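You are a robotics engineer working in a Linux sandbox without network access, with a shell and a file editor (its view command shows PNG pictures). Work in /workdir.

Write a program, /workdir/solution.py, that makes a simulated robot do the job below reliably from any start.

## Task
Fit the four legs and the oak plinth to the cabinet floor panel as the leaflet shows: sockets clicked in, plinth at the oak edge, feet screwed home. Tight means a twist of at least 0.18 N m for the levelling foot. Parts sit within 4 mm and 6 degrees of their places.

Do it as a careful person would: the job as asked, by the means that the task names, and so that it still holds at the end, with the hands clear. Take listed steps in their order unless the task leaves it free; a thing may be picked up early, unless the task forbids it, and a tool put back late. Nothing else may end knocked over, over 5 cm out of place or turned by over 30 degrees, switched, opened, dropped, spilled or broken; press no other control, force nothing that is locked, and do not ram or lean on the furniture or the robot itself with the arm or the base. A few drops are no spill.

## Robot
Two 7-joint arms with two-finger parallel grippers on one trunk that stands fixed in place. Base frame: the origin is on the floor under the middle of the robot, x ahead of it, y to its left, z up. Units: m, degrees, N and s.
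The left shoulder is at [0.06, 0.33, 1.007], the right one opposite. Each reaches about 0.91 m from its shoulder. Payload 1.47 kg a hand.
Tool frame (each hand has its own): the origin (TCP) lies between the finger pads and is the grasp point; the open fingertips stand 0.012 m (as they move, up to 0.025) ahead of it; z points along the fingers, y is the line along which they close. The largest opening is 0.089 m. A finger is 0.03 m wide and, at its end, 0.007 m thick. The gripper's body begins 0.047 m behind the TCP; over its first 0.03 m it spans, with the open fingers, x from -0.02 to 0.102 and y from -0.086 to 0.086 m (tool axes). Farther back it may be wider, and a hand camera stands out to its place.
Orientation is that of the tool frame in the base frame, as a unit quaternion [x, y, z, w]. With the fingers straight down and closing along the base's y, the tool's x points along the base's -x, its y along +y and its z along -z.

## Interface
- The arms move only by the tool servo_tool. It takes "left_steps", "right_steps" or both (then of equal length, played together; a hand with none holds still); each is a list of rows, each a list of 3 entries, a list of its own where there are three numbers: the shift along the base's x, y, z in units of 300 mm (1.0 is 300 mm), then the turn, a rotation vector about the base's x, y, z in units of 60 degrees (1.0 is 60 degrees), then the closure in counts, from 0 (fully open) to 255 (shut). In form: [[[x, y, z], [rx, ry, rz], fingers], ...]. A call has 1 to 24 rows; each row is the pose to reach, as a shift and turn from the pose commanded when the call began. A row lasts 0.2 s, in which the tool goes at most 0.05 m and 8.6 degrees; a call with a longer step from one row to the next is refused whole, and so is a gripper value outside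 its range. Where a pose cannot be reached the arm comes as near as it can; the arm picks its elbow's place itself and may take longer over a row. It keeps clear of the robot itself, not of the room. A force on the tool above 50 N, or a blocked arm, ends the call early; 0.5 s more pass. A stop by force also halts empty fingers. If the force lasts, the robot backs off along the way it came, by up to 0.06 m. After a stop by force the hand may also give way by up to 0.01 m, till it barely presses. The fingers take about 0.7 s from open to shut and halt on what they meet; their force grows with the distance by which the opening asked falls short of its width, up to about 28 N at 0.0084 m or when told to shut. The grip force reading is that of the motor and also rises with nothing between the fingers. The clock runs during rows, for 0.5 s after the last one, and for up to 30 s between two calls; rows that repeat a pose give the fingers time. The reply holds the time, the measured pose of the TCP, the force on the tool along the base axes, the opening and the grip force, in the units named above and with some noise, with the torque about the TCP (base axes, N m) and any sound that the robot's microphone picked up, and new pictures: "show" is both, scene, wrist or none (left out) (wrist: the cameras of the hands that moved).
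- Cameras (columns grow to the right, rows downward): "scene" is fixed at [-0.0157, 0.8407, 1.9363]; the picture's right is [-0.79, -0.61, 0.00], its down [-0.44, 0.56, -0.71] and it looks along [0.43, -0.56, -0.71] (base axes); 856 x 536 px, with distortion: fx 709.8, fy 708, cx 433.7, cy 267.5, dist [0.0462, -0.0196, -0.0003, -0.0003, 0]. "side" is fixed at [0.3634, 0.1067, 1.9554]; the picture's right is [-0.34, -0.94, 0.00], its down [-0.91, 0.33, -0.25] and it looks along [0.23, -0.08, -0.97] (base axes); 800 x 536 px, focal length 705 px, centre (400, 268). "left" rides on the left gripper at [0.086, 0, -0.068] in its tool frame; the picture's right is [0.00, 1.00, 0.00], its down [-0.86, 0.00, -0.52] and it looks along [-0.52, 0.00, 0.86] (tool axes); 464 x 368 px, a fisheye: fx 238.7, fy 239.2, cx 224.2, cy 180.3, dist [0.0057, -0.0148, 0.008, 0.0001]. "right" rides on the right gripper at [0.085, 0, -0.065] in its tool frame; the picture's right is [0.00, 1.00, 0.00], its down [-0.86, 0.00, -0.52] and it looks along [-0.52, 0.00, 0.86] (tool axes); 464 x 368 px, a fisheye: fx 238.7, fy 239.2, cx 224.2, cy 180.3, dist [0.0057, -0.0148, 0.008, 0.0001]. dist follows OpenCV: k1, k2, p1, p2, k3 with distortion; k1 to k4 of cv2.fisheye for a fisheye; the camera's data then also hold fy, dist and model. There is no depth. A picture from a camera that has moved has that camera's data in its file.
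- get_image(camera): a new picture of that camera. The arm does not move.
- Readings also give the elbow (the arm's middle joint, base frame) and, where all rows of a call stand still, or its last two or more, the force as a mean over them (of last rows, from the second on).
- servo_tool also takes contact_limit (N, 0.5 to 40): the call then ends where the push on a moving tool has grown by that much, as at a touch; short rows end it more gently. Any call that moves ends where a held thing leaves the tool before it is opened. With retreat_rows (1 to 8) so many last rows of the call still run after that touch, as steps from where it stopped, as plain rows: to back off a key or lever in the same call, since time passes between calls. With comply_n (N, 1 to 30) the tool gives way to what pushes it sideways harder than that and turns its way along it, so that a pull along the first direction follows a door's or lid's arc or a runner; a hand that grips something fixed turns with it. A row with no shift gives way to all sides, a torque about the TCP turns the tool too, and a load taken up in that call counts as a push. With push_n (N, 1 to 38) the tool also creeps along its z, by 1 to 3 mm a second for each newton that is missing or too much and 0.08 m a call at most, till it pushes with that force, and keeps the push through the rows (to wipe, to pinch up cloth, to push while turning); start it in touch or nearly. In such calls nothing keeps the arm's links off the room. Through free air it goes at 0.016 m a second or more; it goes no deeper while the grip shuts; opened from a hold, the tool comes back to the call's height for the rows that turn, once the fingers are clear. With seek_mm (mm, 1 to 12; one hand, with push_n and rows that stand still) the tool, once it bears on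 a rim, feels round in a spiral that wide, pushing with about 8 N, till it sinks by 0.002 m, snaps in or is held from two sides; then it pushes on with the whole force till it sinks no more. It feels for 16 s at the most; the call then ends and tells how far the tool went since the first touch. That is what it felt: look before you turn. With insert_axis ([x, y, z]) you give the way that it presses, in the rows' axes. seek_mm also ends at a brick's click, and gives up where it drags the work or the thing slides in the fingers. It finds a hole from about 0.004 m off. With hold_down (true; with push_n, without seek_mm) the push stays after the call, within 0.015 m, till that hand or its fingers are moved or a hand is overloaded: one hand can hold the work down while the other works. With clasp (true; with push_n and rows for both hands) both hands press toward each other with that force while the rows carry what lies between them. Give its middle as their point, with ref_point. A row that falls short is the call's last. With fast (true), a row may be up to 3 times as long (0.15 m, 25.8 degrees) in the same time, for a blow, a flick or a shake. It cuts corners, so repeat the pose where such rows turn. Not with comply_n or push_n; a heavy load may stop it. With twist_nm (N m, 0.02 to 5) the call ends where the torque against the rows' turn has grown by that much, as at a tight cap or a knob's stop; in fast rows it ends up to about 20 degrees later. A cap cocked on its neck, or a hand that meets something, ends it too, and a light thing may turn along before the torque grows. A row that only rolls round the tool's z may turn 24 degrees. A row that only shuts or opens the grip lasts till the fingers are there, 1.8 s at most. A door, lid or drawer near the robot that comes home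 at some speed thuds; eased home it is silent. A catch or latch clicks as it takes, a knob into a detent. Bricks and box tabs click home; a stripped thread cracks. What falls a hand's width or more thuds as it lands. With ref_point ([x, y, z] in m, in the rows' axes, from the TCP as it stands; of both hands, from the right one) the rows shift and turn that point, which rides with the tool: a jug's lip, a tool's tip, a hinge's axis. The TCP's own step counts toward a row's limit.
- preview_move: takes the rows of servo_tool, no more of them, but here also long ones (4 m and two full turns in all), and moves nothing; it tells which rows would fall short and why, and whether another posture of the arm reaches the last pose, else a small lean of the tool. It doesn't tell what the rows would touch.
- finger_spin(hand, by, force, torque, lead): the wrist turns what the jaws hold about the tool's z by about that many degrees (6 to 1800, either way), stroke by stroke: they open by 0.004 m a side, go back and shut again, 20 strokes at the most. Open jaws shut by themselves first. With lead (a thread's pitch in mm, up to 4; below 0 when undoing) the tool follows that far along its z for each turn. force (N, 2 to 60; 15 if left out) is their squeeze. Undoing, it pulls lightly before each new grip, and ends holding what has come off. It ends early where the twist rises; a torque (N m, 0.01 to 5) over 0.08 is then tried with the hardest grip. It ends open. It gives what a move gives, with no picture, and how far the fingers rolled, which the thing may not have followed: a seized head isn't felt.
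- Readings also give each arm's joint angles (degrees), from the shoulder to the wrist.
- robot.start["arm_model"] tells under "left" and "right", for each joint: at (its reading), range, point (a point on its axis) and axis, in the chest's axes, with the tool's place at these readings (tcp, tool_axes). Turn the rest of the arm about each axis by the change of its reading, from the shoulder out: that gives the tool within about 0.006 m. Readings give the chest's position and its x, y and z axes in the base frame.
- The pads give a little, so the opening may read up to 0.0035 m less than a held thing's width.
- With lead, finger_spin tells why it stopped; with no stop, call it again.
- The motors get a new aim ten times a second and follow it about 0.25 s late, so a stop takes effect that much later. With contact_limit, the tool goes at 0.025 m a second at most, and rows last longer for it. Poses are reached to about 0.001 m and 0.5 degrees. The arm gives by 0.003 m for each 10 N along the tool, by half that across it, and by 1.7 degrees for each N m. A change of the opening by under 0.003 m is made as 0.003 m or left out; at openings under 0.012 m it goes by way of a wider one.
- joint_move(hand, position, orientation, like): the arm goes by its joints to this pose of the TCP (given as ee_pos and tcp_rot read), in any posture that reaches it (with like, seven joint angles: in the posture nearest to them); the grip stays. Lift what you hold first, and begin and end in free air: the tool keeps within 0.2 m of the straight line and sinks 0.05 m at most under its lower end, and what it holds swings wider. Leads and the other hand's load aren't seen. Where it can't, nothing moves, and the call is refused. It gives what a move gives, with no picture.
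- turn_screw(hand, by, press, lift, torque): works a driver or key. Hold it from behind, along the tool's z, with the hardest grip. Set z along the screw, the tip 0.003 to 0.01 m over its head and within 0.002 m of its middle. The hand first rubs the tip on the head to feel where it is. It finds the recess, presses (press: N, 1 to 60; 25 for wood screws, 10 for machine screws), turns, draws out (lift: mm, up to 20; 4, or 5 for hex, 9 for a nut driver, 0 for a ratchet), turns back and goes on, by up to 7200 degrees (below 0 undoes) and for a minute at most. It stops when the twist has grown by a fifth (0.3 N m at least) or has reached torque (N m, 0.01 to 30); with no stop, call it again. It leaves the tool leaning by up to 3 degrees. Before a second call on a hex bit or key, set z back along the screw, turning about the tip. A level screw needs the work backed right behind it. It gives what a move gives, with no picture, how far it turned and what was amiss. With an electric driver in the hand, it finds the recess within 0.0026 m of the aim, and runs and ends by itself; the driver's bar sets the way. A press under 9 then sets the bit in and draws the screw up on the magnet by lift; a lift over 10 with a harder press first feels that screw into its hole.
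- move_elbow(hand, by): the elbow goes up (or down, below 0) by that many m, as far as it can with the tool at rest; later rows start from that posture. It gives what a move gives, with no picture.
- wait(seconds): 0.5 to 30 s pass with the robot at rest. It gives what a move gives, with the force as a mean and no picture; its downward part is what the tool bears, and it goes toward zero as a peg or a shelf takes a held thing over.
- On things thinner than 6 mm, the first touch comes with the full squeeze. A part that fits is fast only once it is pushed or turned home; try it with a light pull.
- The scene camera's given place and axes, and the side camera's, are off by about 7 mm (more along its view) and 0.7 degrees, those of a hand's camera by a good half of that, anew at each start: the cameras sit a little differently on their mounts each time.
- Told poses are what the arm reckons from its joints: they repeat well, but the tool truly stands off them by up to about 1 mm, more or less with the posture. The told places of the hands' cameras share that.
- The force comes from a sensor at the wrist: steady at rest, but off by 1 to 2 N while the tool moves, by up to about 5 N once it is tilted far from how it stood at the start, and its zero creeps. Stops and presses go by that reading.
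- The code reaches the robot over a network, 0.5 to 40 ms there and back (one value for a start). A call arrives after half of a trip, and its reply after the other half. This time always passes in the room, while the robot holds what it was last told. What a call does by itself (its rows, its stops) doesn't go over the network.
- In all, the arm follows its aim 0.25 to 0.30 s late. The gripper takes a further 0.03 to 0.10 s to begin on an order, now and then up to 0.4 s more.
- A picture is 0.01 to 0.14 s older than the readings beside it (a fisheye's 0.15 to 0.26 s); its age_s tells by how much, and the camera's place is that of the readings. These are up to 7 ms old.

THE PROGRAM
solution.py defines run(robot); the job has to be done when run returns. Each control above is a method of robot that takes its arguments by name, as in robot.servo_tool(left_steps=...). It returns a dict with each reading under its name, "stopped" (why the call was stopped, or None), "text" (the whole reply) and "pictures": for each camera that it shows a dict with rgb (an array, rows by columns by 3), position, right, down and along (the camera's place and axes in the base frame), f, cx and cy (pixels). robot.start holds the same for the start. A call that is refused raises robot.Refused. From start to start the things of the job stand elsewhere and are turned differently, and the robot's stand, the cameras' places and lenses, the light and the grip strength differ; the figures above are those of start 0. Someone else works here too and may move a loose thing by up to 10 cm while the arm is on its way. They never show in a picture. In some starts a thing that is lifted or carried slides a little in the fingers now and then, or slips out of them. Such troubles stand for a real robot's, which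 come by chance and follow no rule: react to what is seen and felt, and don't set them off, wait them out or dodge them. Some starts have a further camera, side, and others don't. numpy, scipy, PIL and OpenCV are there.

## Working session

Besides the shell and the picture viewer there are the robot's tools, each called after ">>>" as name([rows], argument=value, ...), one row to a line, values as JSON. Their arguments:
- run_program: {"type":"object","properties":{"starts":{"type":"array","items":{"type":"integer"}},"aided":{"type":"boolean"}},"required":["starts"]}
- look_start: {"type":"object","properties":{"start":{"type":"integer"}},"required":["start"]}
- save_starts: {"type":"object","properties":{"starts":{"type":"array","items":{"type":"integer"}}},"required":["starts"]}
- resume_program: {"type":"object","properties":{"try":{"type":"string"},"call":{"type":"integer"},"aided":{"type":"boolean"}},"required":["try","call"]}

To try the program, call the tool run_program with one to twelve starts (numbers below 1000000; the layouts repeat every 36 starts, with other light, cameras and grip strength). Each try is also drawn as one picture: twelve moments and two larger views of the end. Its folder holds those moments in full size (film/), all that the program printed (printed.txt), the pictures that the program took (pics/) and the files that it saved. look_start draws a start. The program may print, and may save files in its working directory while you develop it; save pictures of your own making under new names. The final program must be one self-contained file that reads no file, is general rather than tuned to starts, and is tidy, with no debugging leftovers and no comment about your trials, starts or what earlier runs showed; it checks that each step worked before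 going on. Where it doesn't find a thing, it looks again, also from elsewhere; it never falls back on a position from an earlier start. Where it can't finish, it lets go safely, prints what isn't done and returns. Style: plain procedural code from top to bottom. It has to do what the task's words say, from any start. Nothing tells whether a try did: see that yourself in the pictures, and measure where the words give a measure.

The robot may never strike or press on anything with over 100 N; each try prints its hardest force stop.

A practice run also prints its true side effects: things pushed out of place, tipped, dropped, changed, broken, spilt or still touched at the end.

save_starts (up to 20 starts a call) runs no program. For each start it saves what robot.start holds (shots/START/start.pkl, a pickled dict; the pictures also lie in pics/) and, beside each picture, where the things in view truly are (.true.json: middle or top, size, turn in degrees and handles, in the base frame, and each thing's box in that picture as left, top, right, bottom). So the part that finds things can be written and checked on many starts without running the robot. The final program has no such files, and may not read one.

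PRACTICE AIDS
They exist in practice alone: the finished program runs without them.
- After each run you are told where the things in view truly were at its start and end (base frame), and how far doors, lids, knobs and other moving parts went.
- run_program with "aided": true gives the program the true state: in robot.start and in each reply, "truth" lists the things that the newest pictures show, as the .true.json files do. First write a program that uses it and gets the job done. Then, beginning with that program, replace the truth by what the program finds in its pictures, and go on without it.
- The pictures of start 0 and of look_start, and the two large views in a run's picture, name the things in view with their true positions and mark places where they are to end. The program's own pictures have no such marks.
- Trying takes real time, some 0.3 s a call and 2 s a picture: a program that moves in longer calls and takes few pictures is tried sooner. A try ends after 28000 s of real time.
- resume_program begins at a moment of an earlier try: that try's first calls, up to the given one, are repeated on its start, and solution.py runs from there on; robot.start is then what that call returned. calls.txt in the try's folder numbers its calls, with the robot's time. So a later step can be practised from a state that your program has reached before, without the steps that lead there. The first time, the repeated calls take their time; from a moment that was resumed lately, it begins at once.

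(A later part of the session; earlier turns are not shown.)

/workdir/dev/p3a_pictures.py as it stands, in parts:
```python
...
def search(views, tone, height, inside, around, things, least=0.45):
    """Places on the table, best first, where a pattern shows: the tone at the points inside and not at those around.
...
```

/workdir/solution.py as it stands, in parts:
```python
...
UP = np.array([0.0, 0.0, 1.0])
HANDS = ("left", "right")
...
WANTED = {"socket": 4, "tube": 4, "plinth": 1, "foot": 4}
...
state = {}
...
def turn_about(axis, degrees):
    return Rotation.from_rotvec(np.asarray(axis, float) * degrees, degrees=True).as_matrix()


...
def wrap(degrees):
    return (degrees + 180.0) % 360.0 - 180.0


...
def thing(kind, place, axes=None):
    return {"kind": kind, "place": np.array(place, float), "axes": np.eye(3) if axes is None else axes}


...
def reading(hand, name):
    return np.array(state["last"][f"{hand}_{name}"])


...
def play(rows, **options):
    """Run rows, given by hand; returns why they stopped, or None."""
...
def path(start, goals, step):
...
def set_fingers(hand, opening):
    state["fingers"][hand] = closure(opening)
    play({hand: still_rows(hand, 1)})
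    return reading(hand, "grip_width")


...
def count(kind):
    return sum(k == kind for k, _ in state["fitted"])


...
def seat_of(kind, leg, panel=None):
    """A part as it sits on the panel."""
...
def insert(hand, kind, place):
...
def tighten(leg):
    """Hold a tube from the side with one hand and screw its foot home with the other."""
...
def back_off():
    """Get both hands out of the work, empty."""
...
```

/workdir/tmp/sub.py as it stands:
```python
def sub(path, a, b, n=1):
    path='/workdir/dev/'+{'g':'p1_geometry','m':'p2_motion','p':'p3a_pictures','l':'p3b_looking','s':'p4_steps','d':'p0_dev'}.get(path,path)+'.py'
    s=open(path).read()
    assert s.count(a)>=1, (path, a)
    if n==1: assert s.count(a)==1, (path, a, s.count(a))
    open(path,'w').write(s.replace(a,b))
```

>>> run_program(starts=[162,163,164,165,166,167,168,169,170,171,172,173])

```text
start 162: the program ran to its end; ended at 1211 s after 617 calls; force stops 0; side effects: none; picture: runs/031_start162/film.png
truly, at the start (base frame, m): cabinet floor panel middle [0.745, -0.09, 0.749], turned -93.0 degrees; leg tube middle [0.564, 0.139, 0.787], turned -98.0 degrees; leg tube middle [0.613, 0.173, 0.787], turned -96.0 degrees; leg tube middle [0.604, 0.241, 0.787], turned -74.0 degrees; leg tube middle [0.642, 0.386, 0.787], turned -103.0 degrees; oak plinth middle [0.715, -0.419, 0.788], turned 0.0 degrees; leg socket middle [0.682, 0.283, 0.766], turned -90.0 degrees; levelling foot middle [0.587, -0.326, 0.757], turned -81.0 degrees; leg socket middle [0.682, 0.197, 0.766], turned -90.0 degrees; levelling foot middle [0.668, -0.305, 0.757], turned -94.0 degrees; leg socket middle [0.768, 0.283, 0.766], turned -90.0 degrees; levelling foot middle [0.754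, -0.328, 0.757], turned -109.0 degrees; leg socket middle [0.768, 0.197, 0.766], turned -90.0 degrees; levelling foot middle [0.899, -0.318, 0.757], turned -106.0 degrees
truly, at the end (base frame, m): cabinet floor panel middle [0.631, -0.017, 0.749], turned -90.0 degrees; leg tube middle [0.695, -0.112, 0.811], turned 143.0 degrees; leg tube middle [0.572, 0.078, 0.811], turned -179.0 degrees; leg tube middle [0.571, -0.111, 0.811], turned 169.0 degrees; leg tube middle [0.697, 0.078, 0.811], turned 117.0 degrees; oak plinth middle [0.557, -0.016, 0.798], turned -90.0 degrees; leg socket middle [0.695, -0.112, 0.766], turned -122.0 degrees; levelling foot middle [0.572, 0.078, 0.86], turned -135.0 degrees; leg socket middle [0.572, 0.078, 0.766], turned -103.0 degrees; levelling foot middle [0.695, -0.112, 0.86], turned -164.0 degrees; leg socket middle [0.571, -0.112, 0.766], turned -92.0 degrees; levelling foot middle [0.571, -0.111, 0.86], turned -168.0 degrees; leg socket middle [0.696, 0.078, 0.766], turned -70.0 degrees; levelling foot middle [0.697, 0.078, 0.86], turned -180.0 degrees
the tube slipped out of the left hand; looking again
Foot 1 is tight at 0.52 N m.
Foot 3 is tight at 0.34 N m.
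Foot 2 is tight at 0.39 N m.
Foot 4 is tight at 0.38 N m.
All four legs and the plinth are fitted.

start 163: the program ran to its end; ended at 844 s after 450 calls; force stops 0; side effects: none; picture: runs/031_start163/film.png
truly, at the start (base frame, m): cabinet floor panel middle [0.682, -0.091, 0.749], turned -82.0 degrees; leg tube middle [0.624, 0.127, 0.787], turned -68.0 degrees; leg tube middle [0.593, 0.186, 0.787], turned -102.0 degrees; leg tube middle [0.581, 0.256, 0.787], turned -95.0 degrees; leg tube middle [0.604, 0.39, 0.787], turned -86.0 degrees; oak plinth middle [0.715, -0.419, 0.788], turned 0.0 degrees; leg socket middle [0.682, 0.283, 0.766], turned -90.0 degrees; levelling foot middle [0.577, -0.313, 0.757], turned -97.0 degrees; leg socket middle [0.682, 0.197, 0.766], turned -90.0 degrees; levelling foot middle [0.669, -0.311, 0.757], turned -104.0 degrees; leg socket middle [0.768, 0.283, 0.766], turned -90.0 degrees; levelling foot middle [0.752, -0.3, 0.757], turned -89.0 degrees; leg socket middle [0.768, 0.197, 0.766], turned -90.0 degrees; levelling foot middle [0.914, -0.291, 0.757], turned -86.0 degrees
truly, at the end (base frame, m): cabinet floor panel middle [0.631, -0.019, 0.749], turned -89.0 degrees; leg tube middle [0.696, -0.113, 0.811], turned 171.0 degrees; leg tube middle [0.572, -0.115, 0.811], turned 95.0 degrees; leg tube middle [0.694, 0.077, 0.811], turned 162.0 degrees; leg tube middle [0.569, 0.075, 0.811], turned 147.0 degrees; oak plinth middle [0.556, -0.02, 0.798], turned -90.0 degrees; leg socket middle [0.694, 0.077, 0.766], turned -119.0 degrees; levelling foot middle [0.569, 0.075, 0.86], turned -142.0 degrees; leg socket middle [0.57, 0.075, 0.766], turned -117.0 degrees; levelling foot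 middle [0.696, -0.113, 0.86], turned -174.0 degrees; leg socket middle [0.697, -0.113, 0.766], turned -78.0 degrees; levelling foot middle [0.571, -0.115, 0.86], turned -155.0 degrees; leg socket middle [0.573, -0.115, 0.766], turned -129.0 degrees; levelling foot middle [0.694, 0.077, 0.86], turned -112.0 degrees
Foot 1 is tight at 0.43 N m.
Foot 3 is tight at 0.52 N m.
Foot 2 is tight at 0.51 N m.
Foot 4 is tight at 0.35 N m.
All four legs and the plinth are fitted.

start 164: the program ran to its end; ended at 841 s after 445 calls; force stops 0; side effects: none; picture: runs/031_start164/film.png
truly, at the start (base frame, m): cabinet floor panel middle [0.672, -0.046, 0.749], turned -94.0 degrees; leg tube middle [0.56, 0.168, 0.787], turned -81.0 degrees; leg tube middle [0.544, 0.233, 0.787], turned -96.0 degrees; leg tube middle [0.555, 0.293, 0.787], turned -77.0 degrees; leg tube middle [0.599, 0.355, 0.787], turned -106.0 degrees; oak plinth middle [0.715, -0.419, 0.788], turned 0.0 degrees; leg socket middle [0.682, 0.283, 0.766], turned -90.0 degrees; levelling foot middle [0.566, -0.34, 0.757], turned -86.0 degrees; leg socket middle [0.682, 0.197, 0.766], turned -90.0 degrees; levelling foot middle [0.674, -0.334, 0.757], turned -107.0 degrees; leg socket middle [0.768, 0.283, 0.766], turned -90.0 degrees; levelling foot middle [0.757, -0.283, 0.757], turned -105.0 degrees; leg socket middle [0.768, 0.197, 0.766], turned -90.0 degrees; levelling foot middle [0.886, -0.307, 0.757], turned -103.0 degrees
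truly, at the end (base frame, m): cabinet floor panel middle [0.632, -0.016, 0.749], turned -91.0 degrees; leg tube middle [0.695, -0.112, 0.811], turned 163.0 degrees; leg tube middle [0.57, -0.11, 0.811], turned 129.0 degrees; leg tube middle [0.698, 0.078, 0.811], turned -179.0 degrees; leg tube middle [0.574, 0.08, 0.811], turned 130.0 degrees; oak plinth middle [0.557, -0.014, 0.798], turned -91.0 degrees; leg socket middle [0.698, 0.078, 0.766], turned -107.0 degrees; levelling foot middle [0.695, -0.112, 0.86], turned -153.0 degrees; leg socket middle [0.574, 0.08, 0.766], turned -101.0 degrees; levelling foot middle [0.574, 0.08, 0.86], turned -166.0 degrees; leg socket middle [0.571, -0.11, 0.766], turned -126.0 degrees; levelling foot middle [0.57, -0.11, 0.86], turned -176.0 degrees; leg socket middle [0.695, -0.112, 0.766], turned -82.0 degrees; levelling foot middle [0.698, 0.078, 0.86], turned -175.0 degrees
Foot 1 is tight at 0.55 N m.
Foot 3 is tight at 0.36 N m.
Foot 2 is tight at 0.63 N m.
Foot 4 is tight at 0.34 N m.
All four legs and the plinth are fitted.

start 165: the program ran to its end; ended at 856 s after 453 calls; force stops 0; side effects: none; picture: runs/031_start165/film.png
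truly, at the start (base frame, m): cabinet floor panel middle [0.73, -0.057, 0.749], turned -90.0 degrees; leg tube middle [0.567, 0.048, 0.787], turned -117.0 degrees; leg tube middle [0.554, 0.16, 0.787], turned -67.0 degrees; leg tube middle [0.576, 0.275, 0.787], turned -94.0 degrees; leg tube middle [0.691, 0.363, 0.787], turned -104.0 degrees; oak plinth middle [0.715, -0.419, 0.788], turned 0.0 degrees; leg socket middle [0.682, 0.283, 0.766], turned -90.0 degrees; levelling foot middle [0.573, -0.318, 0.757], turned -112.0 degrees; leg socket middle [0.682, 0.197, 0.766], turned -90.0 degrees; levelling foot middle [0.663, -0.292, 0.757], turned -77.0 degrees; leg socket middle [0.768, 0.283, 0.766], turned -90.0 degrees; levelling foot middle [0.751, -0.261, 0.757], turned -74.0 degrees; leg socket middle [0.768, 0.197, 0.766], turned -90.0 degrees; levelling foot middle [0.851, -0.262, 0.757], turned -73.0 degrees
truly, at the end (base frame, m): cabinet floor panel middle [0.632, -0.016, 0.749], turned -91.0 degrees; leg tube middle [0.571, -0.11, 0.811], turned 153.0 degrees; leg tube middle [0.696, -0.111, 0.811], turned -167.0 degrees; leg tube middle [0.574, 0.08, 0.811], turned 172.0 degrees; leg tube middle [0.698, 0.079, 0.811], turned 149.0 degrees; oak plinth middle [0.558, -0.015, 0.798], turned -91.0 degrees; leg socket middle [0.573, 0.08, 0.766], turned -72.0 degrees; levelling foot middle [0.696, -0.111, 0.86], turned -161.0 degrees; leg socket middle [0.695, -0.111, 0.766], turned -117.0 degrees; levelling foot middle [0.571, -0.11, 0.86], turned -121.0 degrees; leg socket middle [0.571, -0.11, 0.766], turned -126.0 degrees; levelling foot middle [0.574, 0.08, 0.86], turned -116.0 degrees; leg socket middle [0.697, 0.079, 0.766], turned -103.0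 degrees; levelling foot middle [0.698, 0.079, 0.86], turned -125.0 degrees
Foot 1 is tight at 0.53 N m.
Foot 3 is tight at 0.46 N m.
Foot 2 is tight at 0.35 N m.
Foot 4 is tight at 0.36 N m.
All four legs and the plinth are fitted.

start 166: the program ran to its end; ended at 848 s after 467 calls; force stops 0; side effects: none; picture: runs/031_start166/film.png
truly, at the start (base frame, m): cabinet floor panel middle [0.693, -0.089, 0.749], turned -89.0 degrees; leg tube middle [0.608, 0.097, 0.787], turned -103.0 degrees; leg tube middle [0.596, 0.191, 0.787], turned -104.0 degrees; leg tube middle [0.61, 0.249, 0.787], turned -92.0 degrees; leg tube middle [0.613, 0.363, 0.787], turned -102.0 degrees; oak plinth middle [0.715, -0.419, 0.788], turned 0.0 degrees; leg socket middle [0.682, 0.283, 0.766], turned -90.0 degrees; levelling foot middle [0.569, -0.328, 0.757], turned -84.0 degrees; leg socket middle [0.682, 0.197, 0.766], turned -90.0 degrees; levelling foot middle [0.659, -0.322, 0.757], turned -94.0 degrees; leg socket middle [0.768, 0.283, 0.766], turned -90.0 degrees; levelling foot middle [0.764, -0.338, 0.757], turned -97.0 degrees; leg socket middle [0.768, 0.197, 0.766], turned -90.0 degrees; levelling foot middle [0.866, -0.305, 0.757], turned -108.0 degrees
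truly, at the end (base frame, m): cabinet floor panel middle [0.63, -0.016, 0.749], turned -90.0 degrees; leg tube middle [0.569, -0.111, 0.811], turned 134.0 degrees; leg tube middle [0.693, -0.111, 0.811], turned 118.0 degrees; leg tube middle [0.694, 0.079, 0.811], turned 146.0 degrees; leg tube middle [0.571, 0.08, 0.811], turned 135.0 degrees; oak plinth middle [0.556, -0.015, 0.798], turned -90.0 degrees; leg socket middle [0.694, 0.079, 0.766], turned -114.0 degrees; levelling foot middle [0.569, -0.111, 0.86], turned -151.0 degrees; leg socket middle [0.57, 0.079, 0.766], turned -109.0 degrees; levelling foot middle [0.693, -0.111, 0.86], turned -180.0 degrees; leg socket middle [0.694, -0.111, 0.766], turned -71.0 degrees; levelling foot middle [0.571, 0.08, 0.86], turned -147.0 degrees; leg socket middle [0.57, -0.111, 0.766], turned -123.0 degrees; levelling foot middle [0.694, 0.079, 0.86], turned -166.0 degrees
the tube slipped out of the right hand; looking again
Foot 1 is tight at 0.38 N m.
Foot 3 is tight at 0.39 N m.
Foot 2 is tight at 0.33 N m.
Foot 4 is tight at 0.53 N m.
All four legs and the plinth are fitted.

start 167: the program ran to its end; ended at 859 s after 466 calls; force stops 0; side effects: none; picture: runs/031_start167/film.png
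truly, at the start (base frame, m): cabinet floor panel middle [0.685, -0.047, 0.749], turned -85.0 degrees; leg tube middle [0.587, 0.157, 0.787], turned -89.0 degrees; leg tube middle [0.569, 0.222, 0.787], turned -99.0 degrees; leg tube middle [0.598, 0.283, 0.787], turned -92.0 degrees; leg tube middle [0.673, 0.357, 0.787], turned -86.0 degrees; oak plinth middle [0.715, -0.419, 0.788], turned 0.0 degrees; leg socket middle [0.682, 0.283, 0.766], turned -90.0 degrees; levelling foot middle [0.569, -0.297, 0.757], turned -68.0 degrees; leg socket middle [0.682, 0.197, 0.766], turned -90.0 degrees; levelling foot middle [0.662, -0.272, 0.757], turned -86.0 degrees; leg socket middle [0.768, 0.283, 0.766], turned -90.0 degrees; levelling foot middle [0.753, -0.261, 0.757], turned -73.0 degrees; leg socket middle [0.768, 0.197, 0.766], turned -90.0 degrees; levelling foot middle [0.845, -0.255, 0.757], turned -81.0 degrees
truly, at the end (base frame, m): cabinet floor panel middle [0.632, -0.015, 0.749], turned -90.0 degrees; leg tube middle [0.696, -0.11, 0.811], turned 159.0 degrees; leg tube middle [0.573, -0.11, 0.811], turned 159.0 degrees; leg tube middle [0.572, 0.081, 0.811], turned 136.0 degrees; leg tube middle [0.696, 0.081, 0.811], turned 166.0 degrees; oak plinth middle [0.557, -0.015, 0.798], turned -90.0 degrees; leg socket middle [0.572, 0.08, 0.766], turned -91.0 degrees; levelling foot middle [0.573, -0.11, 0.86], turned -139.0 degrees; leg socket middle [0.572, -0.11, 0.766], turned -123.0 degrees; levelling foot middle [0.696, -0.11, 0.86], turned -153.0 degrees; leg socket middle [0.696, 0.08, 0.766], turned -116.0 degrees; levelling foot middle [0.572, 0.081, 0.86], turned -115.0 degrees; leg socket middle [0.696, -0.11, 0.766], turned -158.0 degrees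; levelling foot middle [0.696, 0.081, 0.86], turned -162.0 degrees
the foot is not seen where it was; looking again
Foot 1 is tight at 0.59 N m.
Foot 3 is tight at 0.35 N m.
Foot 2 is tight at 0.39 N m.
Foot 4 is tight at 0.34 N m.
All four legs and the plinth are fitted.

start 168: the program ran to its end; ended at 1061 s after 559 calls; force stops 0; side effects: none; picture: runs/031_start168/film.png
truly, at the start (base frame, m): cabinet floor panel middle [0.696, -0.063, 0.749], turned -87.0 degrees; leg tube middle [0.606, 0.143, 0.787], turned -67.0 degrees; leg tube middle [0.58, 0.222, 0.787], turned -80.0 degrees; leg tube middle [0.567, 0.285, 0.787], turned -108.0 degrees; leg tube middle [0.585, 0.347, 0.787], turned -61.0 degrees; oak plinth middle [0.715, -0.419, 0.788], turned 0.0 degrees; leg socket middle [0.682, 0.283, 0.766], turned -90.0 degrees; levelling foot middle [0.589, -0.29, 0.757], turned -97.0 degrees; leg socket middle [0.682, 0.197, 0.766], turned -90.0 degrees; levelling foot middle [0.669, -0.266, 0.757], turned -103.0 degrees; leg socket middle [0.768, 0.283, 0.766], turned -90.0 degrees; levelling foot middle [0.751, -0.318, 0.757], turned -86.0 degrees; leg socket middle [0.768, 0.197, 0.766], turned -90.0 degrees; levelling foot middle [0.844, -0.332, 0.757], turned -77.0 degrees
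truly, at the end (base frame, m): cabinet floor panel middle [0.632, -0.017, 0.749], turned -90.0 degrees; leg tube middle [0.695, -0.112, 0.811], turned -178.0 degrees; leg tube middle [0.571, -0.111, 0.811], turned 166.0 degrees; leg tube middle [0.697, 0.078, 0.811], turned -167.0 degrees; leg tube middle [0.573, 0.079, 0.811], turned 146.0 degrees; oak plinth middle [0.557, -0.015, 0.798], turned -91.0 degrees; leg socket middle [0.695, -0.112, 0.766], turned 56.0 degrees; levelling foot middle [0.573, 0.079, 0.86], turned -149.0 degrees; leg socket middle [0.573, 0.079, 0.766], turned -109.0 degrees; levelling foot middle [0.695, -0.112, 0.86], turned -175.0 degrees; leg socket middle [0.571, -0.111, 0.766], turned -131.0 degrees; levelling foot middle [0.571, -0.111, 0.86], turned -144.0 degrees; leg socket middle [0.697, 0.078, 0.766], turned -106.0 degrees; levelling foot middle [0.697, 0.078, 0.86], turned -128.0 degrees
the socket slipped out of the left hand; looking again
the tube slipped out of the left hand; looking again
Foot 1 is tight at 0.33 N m.
Foot 3 is tight at 0.34 N m.
Foot 2 is tight at 0.55 N m.
Foot 4 is tight at 0.36 N m.
All four legs and the plinth are fitted.

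start 169: the program ran to its end; ended at 880 s after 466 calls; force stops 0; side effects: none; picture: runs/031_start169/film.png
truly, at the start (base frame, m): cabinet floor panel middle [0.709, -0.078, 0.749], turned -77.0 degrees; leg tube middle [0.577, 0.166, 0.787], turned -90.0 degrees; leg tube middle [0.587, 0.218, 0.787], turned -87.0 degrees; leg tube middle [0.599, 0.284, 0.787], turned -83.0 degrees; leg tube middle [0.731, 0.409, 0.787], turned -96.0 degrees; oak plinth middle [0.715, -0.419, 0.788], turned 0.0 degrees; leg socket middle [0.682, 0.283, 0.766], turned -90.0 degrees; levelling foot middle [0.581, -0.32, 0.757], turned -73.0 degrees; leg socket middle [0.682, 0.197, 0.766], turned -90.0 degrees; levelling foot middle [0.673, -0.298, 0.757], turned -87.0 degrees; leg socket middle [0.768, 0.283, 0.766], turned -90.0 degrees; levelling foot middle [0.756, -0.303, 0.757], turned -91.0 degrees; leg socket middle [0.768, 0.197, 0.766], turned -90.0 degrees; levelling foot middle [0.871, -0.311, 0.757], turned -124.0 degrees
truly, at the end (base frame, m): cabinet floor panel middle [0.63, -0.015, 0.749], turned -90.0 degrees; leg tube middle [0.694, -0.11, 0.811], turned 119.0 degrees; leg tube middle [0.57, -0.11, 0.811], turned 157.0 degrees; leg tube middle [0.57, 0.081, 0.811], turned 116.0 degrees; leg tube middle [0.695, 0.08, 0.811], turned 142.0 degrees; oak plinth middle [0.556, -0.015, 0.798], turned -90.0 degrees; leg socket middle [0.571, 0.08, 0.766], turned -132.0 degrees; levelling foot middle [0.694, -0.11, 0.86], turned -145.0 degrees; leg socket middle [0.694, -0.11, 0.766], turned -160.0 degrees; levelling foot middle [0.57, -0.11, 0.86], turned -137.0 degrees; leg socket middle [0.695, 0.08, 0.766], turned -125.0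 degrees; levelling foot middle [0.57, 0.081, 0.86], turned -137.0 degrees; leg socket middle [0.57, -0.11, 0.766], turned -133.0 degrees; levelling foot middle [0.694, 0.08, 0.86], turned -163.0 degrees
the foot is not seen where it was; looking again
Foot 1 is tight at 0.50 N m.
Foot 3 is tight at 0.39 N m.
Foot 2 is tight at 0.37 N m.
Foot 4 is tight at 0.56 N m.
All four legs and the plinth are fitted.

start 170: the program ran to its end; ended at 851 s after 440 calls; force stops 0; side effects: none; picture: runs/031_start170/film.png
truly, at the start (base frame, m): cabinet floor panel middle [0.713, -0.066, 0.749], turned -102.0 degrees; leg tube middle [0.545, 0.178, 0.787], turned -85.0 degrees; leg tube middle [0.619, 0.143, 0.787], turned -111.0 degrees; leg tube middle [0.596, 0.292, 0.787], turned -116.0 degrees; leg tube middle [0.668, 0.394, 0.787], turned -60.0 degrees; oak plinth middle [0.715, -0.419, 0.788], turned 0.0 degrees; leg socket middle [0.682, 0.283, 0.766], turned -90.0 degrees; levelling foot middle [0.574, -0.301, 0.757], turned -93.0 degrees; leg socket middle [0.682, 0.197, 0.766], turned -90.0 degrees; levelling foot middle [0.658, -0.303, 0.757], turned -110.0 degrees; leg socket middle [0.768, 0.283, 0.766], turned -90.0 degrees; levelling foot middle [0.757, -0.306, 0.757], turned -83.0 degrees; leg socket middle [0.768, 0.197, 0.766], turned -90.0 degrees; levelling foot middle [0.879, -0.3, 0.757], turned -64.0 degrees
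truly, at the end (base frame, m): cabinet floor panel middle [0.631, -0.018, 0.749], turned -91.0 degrees; leg tube middle [0.693, -0.114, 0.811], turned 172.0 degrees; leg tube middle [0.569, -0.11, 0.811], turned 169.0 degrees; leg tube middle [0.698, 0.076, 0.811], turned 154.0 degrees; leg tube middle [0.574, 0.079, 0.811], turned -146.0 degrees; oak plinth middle [0.557, -0.015, 0.798], turned -92.0 degrees; leg socket middle [0.569, -0.111, 0.766], turned -117.0 degrees; levelling foot middle [0.569, -0.11, 0.86], turned -142.0 degrees; leg socket middle [0.573, 0.079, 0.766], turned -93.0 degrees; levelling foot middle [0.693, -0.114, 0.86], turned -168.0 degrees; leg socket middle [0.693, -0.114, 0.766], turned -162.0 degrees; levelling foot middle [0.574, 0.079, 0.86], turned -110.0 degrees; leg socket middle [0.697, 0.076, 0.766], turned -92.0 degrees; levelling foot middle [0.698, 0.076, 0.86], turned -109.0 degrees
Foot 1 is tight at 0.46 N m.
Foot 3 is tight at 0.52 N m.
Foot 2 is tight at 0.33 N m.
Foot 4 is tight at 0.33 N m.
All four legs and the plinth are fitted.

start 171: the program ran to its end; ended at 858 s after 456 calls; force stops 0; side effects: none; picture: runs/031_start171/film.png
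truly, at the start (base frame, m): cabinet floor panel middle [0.695, -0.088, 0.749], turned -85.0 degrees; leg tube middle [0.695, 0.114, 0.787], turned -116.0 degrees; leg tube middle [0.597, 0.121, 0.787], turned -107.0 degrees; leg tube middle [0.584, 0.245, 0.787], turned -61.0 degrees; leg tube middle [0.561, 0.321, 0.787], turned -93.0 degrees; oak plinth middle [0.715, -0.419, 0.788], turned 0.0 degrees; leg socket middle [0.682, 0.283, 0.766], turned -90.0 degrees; levelling foot middle [0.559, -0.323, 0.757], turned -80.0 degrees; leg socket middle [0.682, 0.197, 0.766], turned -90.0 degrees; levelling foot middle [0.667, -0.311, 0.757], turned -88.0 degrees; leg socket middle [0.768, 0.283, 0.766], turned -90.0 degrees; levelling foot middle [0.758, -0.332, 0.757], turned -88.0 degrees; leg socket middle [0.768, 0.197, 0.766], turned -90.0 degrees; levelling foot middle [0.902, -0.29, 0.757], turned -115.0 degrees
truly, at the end (base frame, m): cabinet floor panel middle [0.632, -0.016, 0.749], turned -90.0 degrees; leg tube middle [0.572, 0.079, 0.811], turned 146.0 degrees; leg tube middle [0.572, -0.111, 0.811], turned 134.0 degrees; leg tube middle [0.697, -0.112, 0.811], turned 180.0 degrees; leg tube middle [0.696, 0.079, 0.811], turned 171.0 degrees; oak plinth middle [0.557, -0.016, 0.798], turned -90.0 degrees; leg socket middle [0.573, 0.079, 0.766], turned -123.0 degrees; levelling foot middle [0.572, -0.111, 0.86], turned -142.0 degrees; leg socket middle [0.696, -0.111, 0.766], turned -133.0 degrees; levelling foot middle [0.697, -0.112, 0.86], turned -151.0 degrees; leg socket middle [0.697, 0.079, 0.766], turned -117.0 degrees; levelling foot middle [0.572, 0.079, 0.86], turned -129.0 degrees; leg socket middle [0.572, -0.111, 0.766], turned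 -126.0 degrees; levelling foot middle [0.696, 0.079, 0.86], turned -111.0 degrees
Foot 1 is tight at 0.41 N m.
Foot 3 is tight at 0.43 N m.
Foot 2 is tight at 0.41 N m.
Foot 4 is tight at 0.41 N m.
All four legs and the plinth are fitted.

start 172: the program ran to its end; ended at 829 s after 442 calls; force stops 0; side effects: none; picture: runs/031_start172/film.png
truly, at the start (base frame, m): cabinet floor panel middle [0.729, -0.067, 0.749], turned -104.0 degrees; leg tube middle [0.608, 0.154, 0.787], turned -103.0 degrees; leg tube middle [0.549, 0.181, 0.787], turned -113.0 degrees; leg tube middle [0.548, 0.291, 0.787], turned -107.0 degrees; leg tube middle [0.6, 0.337, 0.787], turned -101.0 degrees; oak plinth middle [0.715, -0.419, 0.788], turned 0.0 degrees; leg socket middle [0.682, 0.283, 0.766], turned -90.0 degrees; levelling foot middle [0.572, -0.309, 0.757], turned -91.0 degrees; leg socket middle [0.682, 0.197, 0.766], turned -90.0 degrees; levelling foot middle [0.652, -0.318, 0.757], turned -78.0 degrees; leg socket middle [0.768, 0.283, 0.766], turned -90.0 degrees; levelling foot middle [0.741, -0.315, 0.757], turned -64.0 degrees; leg socket middle [0.768, 0.197, 0.766], turned -90.0 degrees; levelling foot middle [0.893, -0.29, 0.757], turned -95.0 degrees
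truly, at the end (base frame, m): cabinet floor panel middle [0.633, -0.017, 0.749], turned -90.0 degrees; leg tube middle [0.696, -0.112, 0.811], turned 158.0 degrees; leg tube middle [0.573, 0.079, 0.811], turned 166.0 degrees; leg tube middle [0.697, 0.078, 0.811], turned -152.0 degrees; leg tube middle [0.572, -0.111, 0.811], turned 123.0 degrees; oak plinth middle [0.558, -0.016, 0.798], turned -90.0 degrees; leg socket middle [0.573, 0.079, 0.766], turned -99.0 degrees; levelling foot middle [0.573, 0.079, 0.86], turned -142.0 degrees; leg socket middle [0.696, -0.112, 0.766], turned -154.0 degrees; levelling foot middle [0.696, -0.112, 0.86], turned -137.0 degrees; leg socket middle [0.572, -0.111, 0.766], turned -113.0 degrees; levelling foot middle [0.572, -0.111, 0.86], turned -143.0 degrees; leg socket middle [0.697, 0.078, 0.766], turned -59.0 degrees; levelling foot middle [0.697, 0.078, 0.86], turned 176.0 degrees
Foot 1 is tight at 0.33 N m.
Foot 3 is tight at 0.33 N m.
Foot 2 is tight at 0.58 N m.
Foot 4 is tight at 0.33 N m.
All four legs and the plinth are fitted.

start 173: the program ran to its end; ended at 904 s after 479 calls; force stops 0; side effects: none; picture: runs/031_start173/film.png
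truly, at the start (base frame, m): cabinet floor panel middle [0.734, -0.082, 0.749], turned -81.0 degrees; leg tube middle [0.626, 0.12, 0.787], turned -99.0 degrees; leg tube middle [0.616, 0.219, 0.787], turned -89.0 degrees; leg tube middle [0.553, 0.268, 0.787], turned -89.0 degrees; leg tube middle [0.704, 0.376, 0.787], turned -96.0 degrees; oak plinth middle [0.715, -0.419, 0.788], turned 0.0 degrees; leg socket middle [0.682, 0.283, 0.766], turned -90.0 degrees; levelling foot middle [0.565, -0.34, 0.757], turned -87.0 degrees; leg socket middle [0.682, 0.197, 0.766], turned -90.0 degrees; levelling foot middle [0.644, -0.333, 0.757], turned -86.0 degrees; leg socket middle [0.768, 0.283, 0.766], turned -90.0 degrees; levelling foot middle [0.73, -0.308, 0.757], turned -67.0 degrees; leg socket middle [0.768, 0.197, 0.766], turned -90.0 degrees; levelling foot middle [0.88, -0.329, 0.757], turned -63.0 degrees
truly, at the end (base frame, m): cabinet floor panel middle [0.63, -0.018, 0.749], turned -91.0 degrees; leg tube middle [0.693, -0.114, 0.811], turned 157.0 degrees; leg tube middle [0.696, 0.076, 0.811], turned 164.0 degrees; leg tube middle [0.572, 0.079, 0.811], turned 172.0 degrees; leg tube middle [0.568, -0.112, 0.811], turned 142.0 degrees; oak plinth middle [0.555, -0.017, 0.798], turned -91.0 degrees; leg socket middle [0.693, -0.114, 0.766], turned -133.0 degrees; levelling foot middle [0.693, -0.114, 0.86], turned -144.0 degrees; leg socket middle [0.572, 0.079, 0.766], turned -117.0 degrees; levelling foot middle [0.572, 0.079, 0.86], turned -121.0 degrees; leg socket middle [0.569, -0.111, 0.766], turned -171.0 degrees; levelling foot middle [0.568, -0.112, 0.86], turned -103.0 degrees; leg socket middle [0.696, 0.076, 0.766], turned -112.0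 degrees; levelling foot middle [0.696, 0.076, 0.86], turned -115.0 degrees
the foot is not seen where it was; looking again
Foot 1 is tight at 0.34 N m.
Foot 3 is tight at 0.33 N m.
Foot 2 is tight at 0.38 N m.
Foot 4 is tight at 0.36 N m.
All four legs and the plinth are fitted.
```

```bash
cd /workdir && python3 - <<'EOF'
import glob,re
for f in sorted(glob.glob('runs/025_start*/log.txt'))[:5]:
    L=open(f).read().split('\n'); out=[]; cur=[]
    i0=max(i for i,l in enumerate(L) if l.startswith('CHECKPOINT 17'))
    for i,l in enumerate(L[i0:],i0):
        if l.startswith('TWIST'):
            j=i-1; seq=[]
            while ' n=2 ' in L[j]: seq.append(float(re.search(r'Tz (\S+)',L[j]).group(1))); j-=1
            slack=float(re.search(r'Tz (\S+)',L[j-1]).group(1))
            cur.append(' '.join('%.2f'%(s-slack) for s in seq[::-1]).replace('0.','.'))
            if float(l.split()[1])>=0.33: print(f[5:17], len(cur),'strokes:', ' | '.join(cur[-2:])); cur=[]
EOF
```

```text
025_start100 1 strokes: .20 .25 .35
025_start100 1 strokes: .16 .23 .29 .34
025_start100 1 strokes: .13 .23 .32 .34
025_start100 1 strokes: .17 .23 .32 .30 .45
025_start104 1 strokes: .11 .22 .22 .29 .42
025_start104 1 strokes: .13 .21 .34
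025_start104 1 strokes: .14 .24 .31 .37
025_start104 1 strokes: .20 .24 .33
025_start107 1 strokes: .13 .22 .28 .31 .56
025_start107 1 strokes: .15 .21 .25 .32 .53
025_start107 1 strokes: .14 .23 .32 .33 .57
025_start107 1 strokes: .16 .20 .33 .30 .51
025_start109 1 strokes: .15 .23 .27 .33 .56
025_start109 1 strokes: .15 .22 .28 .31 .47
025_start109 1 strokes: .15 .23 .30 .38
025_start109 1 strokes: .16 .23 .27 .30 .54
025_start110 1 strokes: .18 .26 .34
025_start110 1 strokes: .15 .22 .30 .34
025_start110 1 strokes: .18 .25 .30 .33
025_start110 1 strokes: .15 .24 .29 .29 .49
```

```bash
cd /workdir && cmp solution.py tmp/solution_v1.py && cp tmp/solution_v1.py solution.py && cat >> solution.py <<'EOF'


def truth_at(robot, leg):
    T = robot.get_image(camera="scene").get("truth") or []
    for cam in ("left", "right"):
        T = T + (robot.get_image(camera=cam).get("truth") or [])
    xy = seat_of("tube", leg)["place"][:2]
    out = {}
    for t in T:
        if np.linalg.norm(np.array(t["centre"][:2]) - xy) < 0.01:
            out[t["name"][-4:]] = (t["yaw"], t["centre"][2])
    return out


def twist(turner, start):
    robot, leg = state["robot"], state["leg"]
    slack = reading(turner, "ft_torque")[2]
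    set_fingers(turner, 0.0)
    rows = []
    for k in range(state["steps"]):
        t = truth_at(robot, leg)
        f, u = t.get("foot", (np.nan,) * 2), t.get("tube", (np.nan,) * 2)
        rows.append("%.2f:%.0f/%.0f" % (reading(turner, "ft_torque")[2] - slack, wrap(f[0] - u[0]), u[0]))
        if abs(reading(turner, "ft_torque")[2] - slack) > 0.6:
            break
        play({turner: [[[0, 0, 0], [0, 0, state["way"] * 3 / 60], 255]] * 2})
    print("leg", leg, "way", state["way"], "z", f[1], " ".join(rows))
    set_fingers(turner, 0.066)
    return 0.0


def run(robot):
    state.update({"robot": robot, "last": robot.start, "hand points": {}, "fingers": dict.fromkeys(HANDS, 0),
                  "held": dict.fromkeys(HANDS), "loose": [], "fixtures": {}, "snapped": False, "last at": {}})
    state["fitted"] = [(k, l) for k in ("socket", "tube", "foot", "run down") for l in range(4)] + [("plinth", 0)]
    state["table"] = 0.74
    state["last"] = robot.wait(seconds=0.5)
    state["panel"] = thing("panel", [0.6314, -0.016, 0.7583], turn_about(UP, -0.2))
    for leg, way, steps in ((0, -1, 12), (2, 1, 14), (1, -1, 12), (3, 1, 14)):
        state.update(leg=leg, way=way, steps=steps)
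        tighten(leg)
    back_off()
EOF
tail -3 runs/029_start141/calls.txt
```

```text
447 814.1 s servo_tool
448 816.4 s servo_tool
449 821.2 s servo_tool
```

>>> resume_program(try="029_start141", call=449, aided=true)

```text
start 141: the program crashed; ended at 893 s after 105 calls; force stops 0; side effects: pl tube0 is still touched; picture: runs/032_start141/film.png
truly, at the start (base frame, m): cabinet floor panel middle [0.72, -0.079, 0.749], turned -88.0 degrees; leg tube middle [0.721, 0.111, 0.787], turned -117.0 degrees; leg tube middle [0.585, 0.123, 0.787], turned -55.0 degrees; leg tube middle [0.586, 0.26, 0.787], turned -110.0 degrees; leg tube middle [0.711, 0.362, 0.787], turned -82.0 degrees; oak plinth middle [0.715, -0.419, 0.788], turned 0.0 degrees; leg socket middle [0.682, 0.283, 0.766], turned -90.0 degrees; levelling foot middle [0.578, -0.332, 0.757], turned -88.0 degrees; leg socket middle [0.682, 0.197, 0.766], turned -90.0 degrees; levelling foot middle [0.674, -0.309, 0.757], turned -85.0 degrees; leg socket middle [0.768, 0.283, 0.766], turned -90.0 degrees; levelling foot middle [0.751, -0.298, 0.757], turned -86.0 degrees; leg socket middle [0.768, 0.197, 0.766], turned -90.0 degrees; levelling foot middle [0.831, -0.337, 0.757], turned -76.0 degrees
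truly, at the end (base frame, m): cabinet floor panel middle [0.628, -0.02, 0.749], turned -90.0 degrees; leg tube middle [0.693, 0.074, 0.811], turned 150.0 degrees; leg tube middle [0.567, -0.114, 0.811], turned -167.0 degrees; leg tube middle [0.691, -0.115, 0.811], turned 124.0 degrees; leg tube middle [0.569, 0.076, 0.811], turned 153.0 degrees; oak plinth middle [0.553, -0.019, 0.798], turned -91.0 degrees; leg socket middle [0.569, 0.076, 0.766], turned -137.0 degrees; levelling foot middle [0.569, 0.076, 0.86], turned -141.0 degrees; leg socket middle [0.691, -0.115, 0.766], turned -111.0 degrees; levelling foot middle [0.567, -0.114, 0.86], turned -140.0 degrees; leg socket middle [0.567, -0.114, 0.766], turned -119.0 degrees; levelling foot middle [0.691, -0.115, 0.86], turned -152.0 degrees; leg socket middle [0.693, 0.075, 0.766], turned -96.0 degrees; levelling foot middle [0.694, 0.073, 0.86], turned -96.0 degrees; leaflet middle [1.034, -0.087, 0.873], turned -79.0 degrees
leg 0 way -1 z 0.86 0.00:73/156 0.33:71/156 0.33:68/156 0.53:66/155 0.61:66/152
Foot 1 is tight at 0.00 N m.
leg 2 way 1 z 0.86 0.01:86/151 -0.34:87/152 -0.33:90/152 -0.30:93/152 -0.24:96/152 -0.21:99/152 -0.21:102/151 -0.18:103/151 -0.16:105/151 -0.15:106/151 -0.11:107/151 -0.06:110/151 -0.06:110/151 -0.04:112/150
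Foot 3 is tight at 0.00 N m.
Traceback (most recent call last):
  File "solution.py", line 1616, in run
    tighten(leg)
    ~~~~~~~^^^^^
  File "solution.py", line 1508, in tighten
    move(turner, raised(here(turner), 0.04), step=0.02)
    ~~~~^^^^^^^^^^^^^^^^^^^^^^^^^^^^^^^^^^^^^^^^^^^^^^^
  File "solution.py", line 331, in move
    raise OutOfReach(f"the {hand} hand fell short of its way")
<run_path>.OutOfReach: the right hand fell short of its way
```

```bash
cd /workdir && python3 - <<'EOF'
import sys; sys.path.insert(0,'tmp')
from sub import sub
sub('s','''    undone = [f"{wanted - count(step)} x {step}" for step, wanted in {**WANTED, "tight": 4}.items() if count(step) < wanted]
    print("Not done: " + ", ".join(undone) if undone else "All four legs and the plinth are fitted.")''',
'''    for kind, wanted in WANTED.items():
        if count(kind) < wanted:
            print(f"Not done: {wanted - count(kind)} x {kind} still to be fitted.")
    if count("tight") < 4:
        print(f"Not done: {4 - count('tight')} x foot still to be screwed home.")
    else:
        print("All four legs and the plinth are fitted.")''')
sub('g','''ENOUGH_TWIST = 0.33
''','''ENOUGH_TWIST = 0.33  # N m, well over what counts as tight
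''')
EOF
python3 final.py; diff solution.py tmp/solution_v1.py; cp solution.py tmp/solution_v2.py; grep -n "#" solution.py | grep -v "# ------" | cut -c1-170
```

```text
unused top-level: [] twice: set()
1580 lines; longest 124 over 130: 0 over 120: 18
31c31
< ENOUGH_TWIST = 0.33  # N m, well over what counts as tight
---
> ENOUGH_TWIST = 0.33
1574,1580c1574,1575
<     for kind, wanted in WANTED.items():
<         if count(kind) < wanted:
<             print(f"Not done: {wanted - count(kind)} x {kind} still to be fitted.")
<     if count("tight") < 4:
<         print(f"Not done: {4 - count('tight')} x foot still to be screwed home.")
<     else:
<         print("All four legs and the plinth are fitted.")
---
>     undone = [f"{wanted - count(step)} x {step}" for step, wanted in {**WANTED, "tight": 4}.items() if count(step) < wanted]
>     print("Not done: " + ", ".join(undone) if undone else "All four legs and the plinth are fitted.")
16:# The parts, in metres. Round ones are stacks of (radius, bottom, top) along their own axis.
30:PLAY = 0.020  # the fingers open this much wider than what they take
31:ENOUGH_TWIST = 0.33  # N m, well over what counts as tight
36:# Where the hands look from, round by round: how far ahead and aside of the shoulder, how far swung and how far tilted.
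40:# The panel's frame: origin on its top face, x away from the oak edge.
46:WORK_PLACE = np.array([0.63, -0.015])  # with the panel here, both hands reach every leg
48:# The plinth's frame: origin in the middle of the board's lower edge, x towards the rings.
54:# For parts that have fallen: how they look and rest, and how they are pinched to be stood up
55:# (the point, the width there, and how far short of it the TCP may stay).
58:CONVINCING = {"socket": 0.70, "tube": 0.58, "foot": 0.73, "plinth": 0.70}  # agreement with the pictures
1340:        if kind == "foot":  # its thread may have caught, so that it would pull the tube out with it
```

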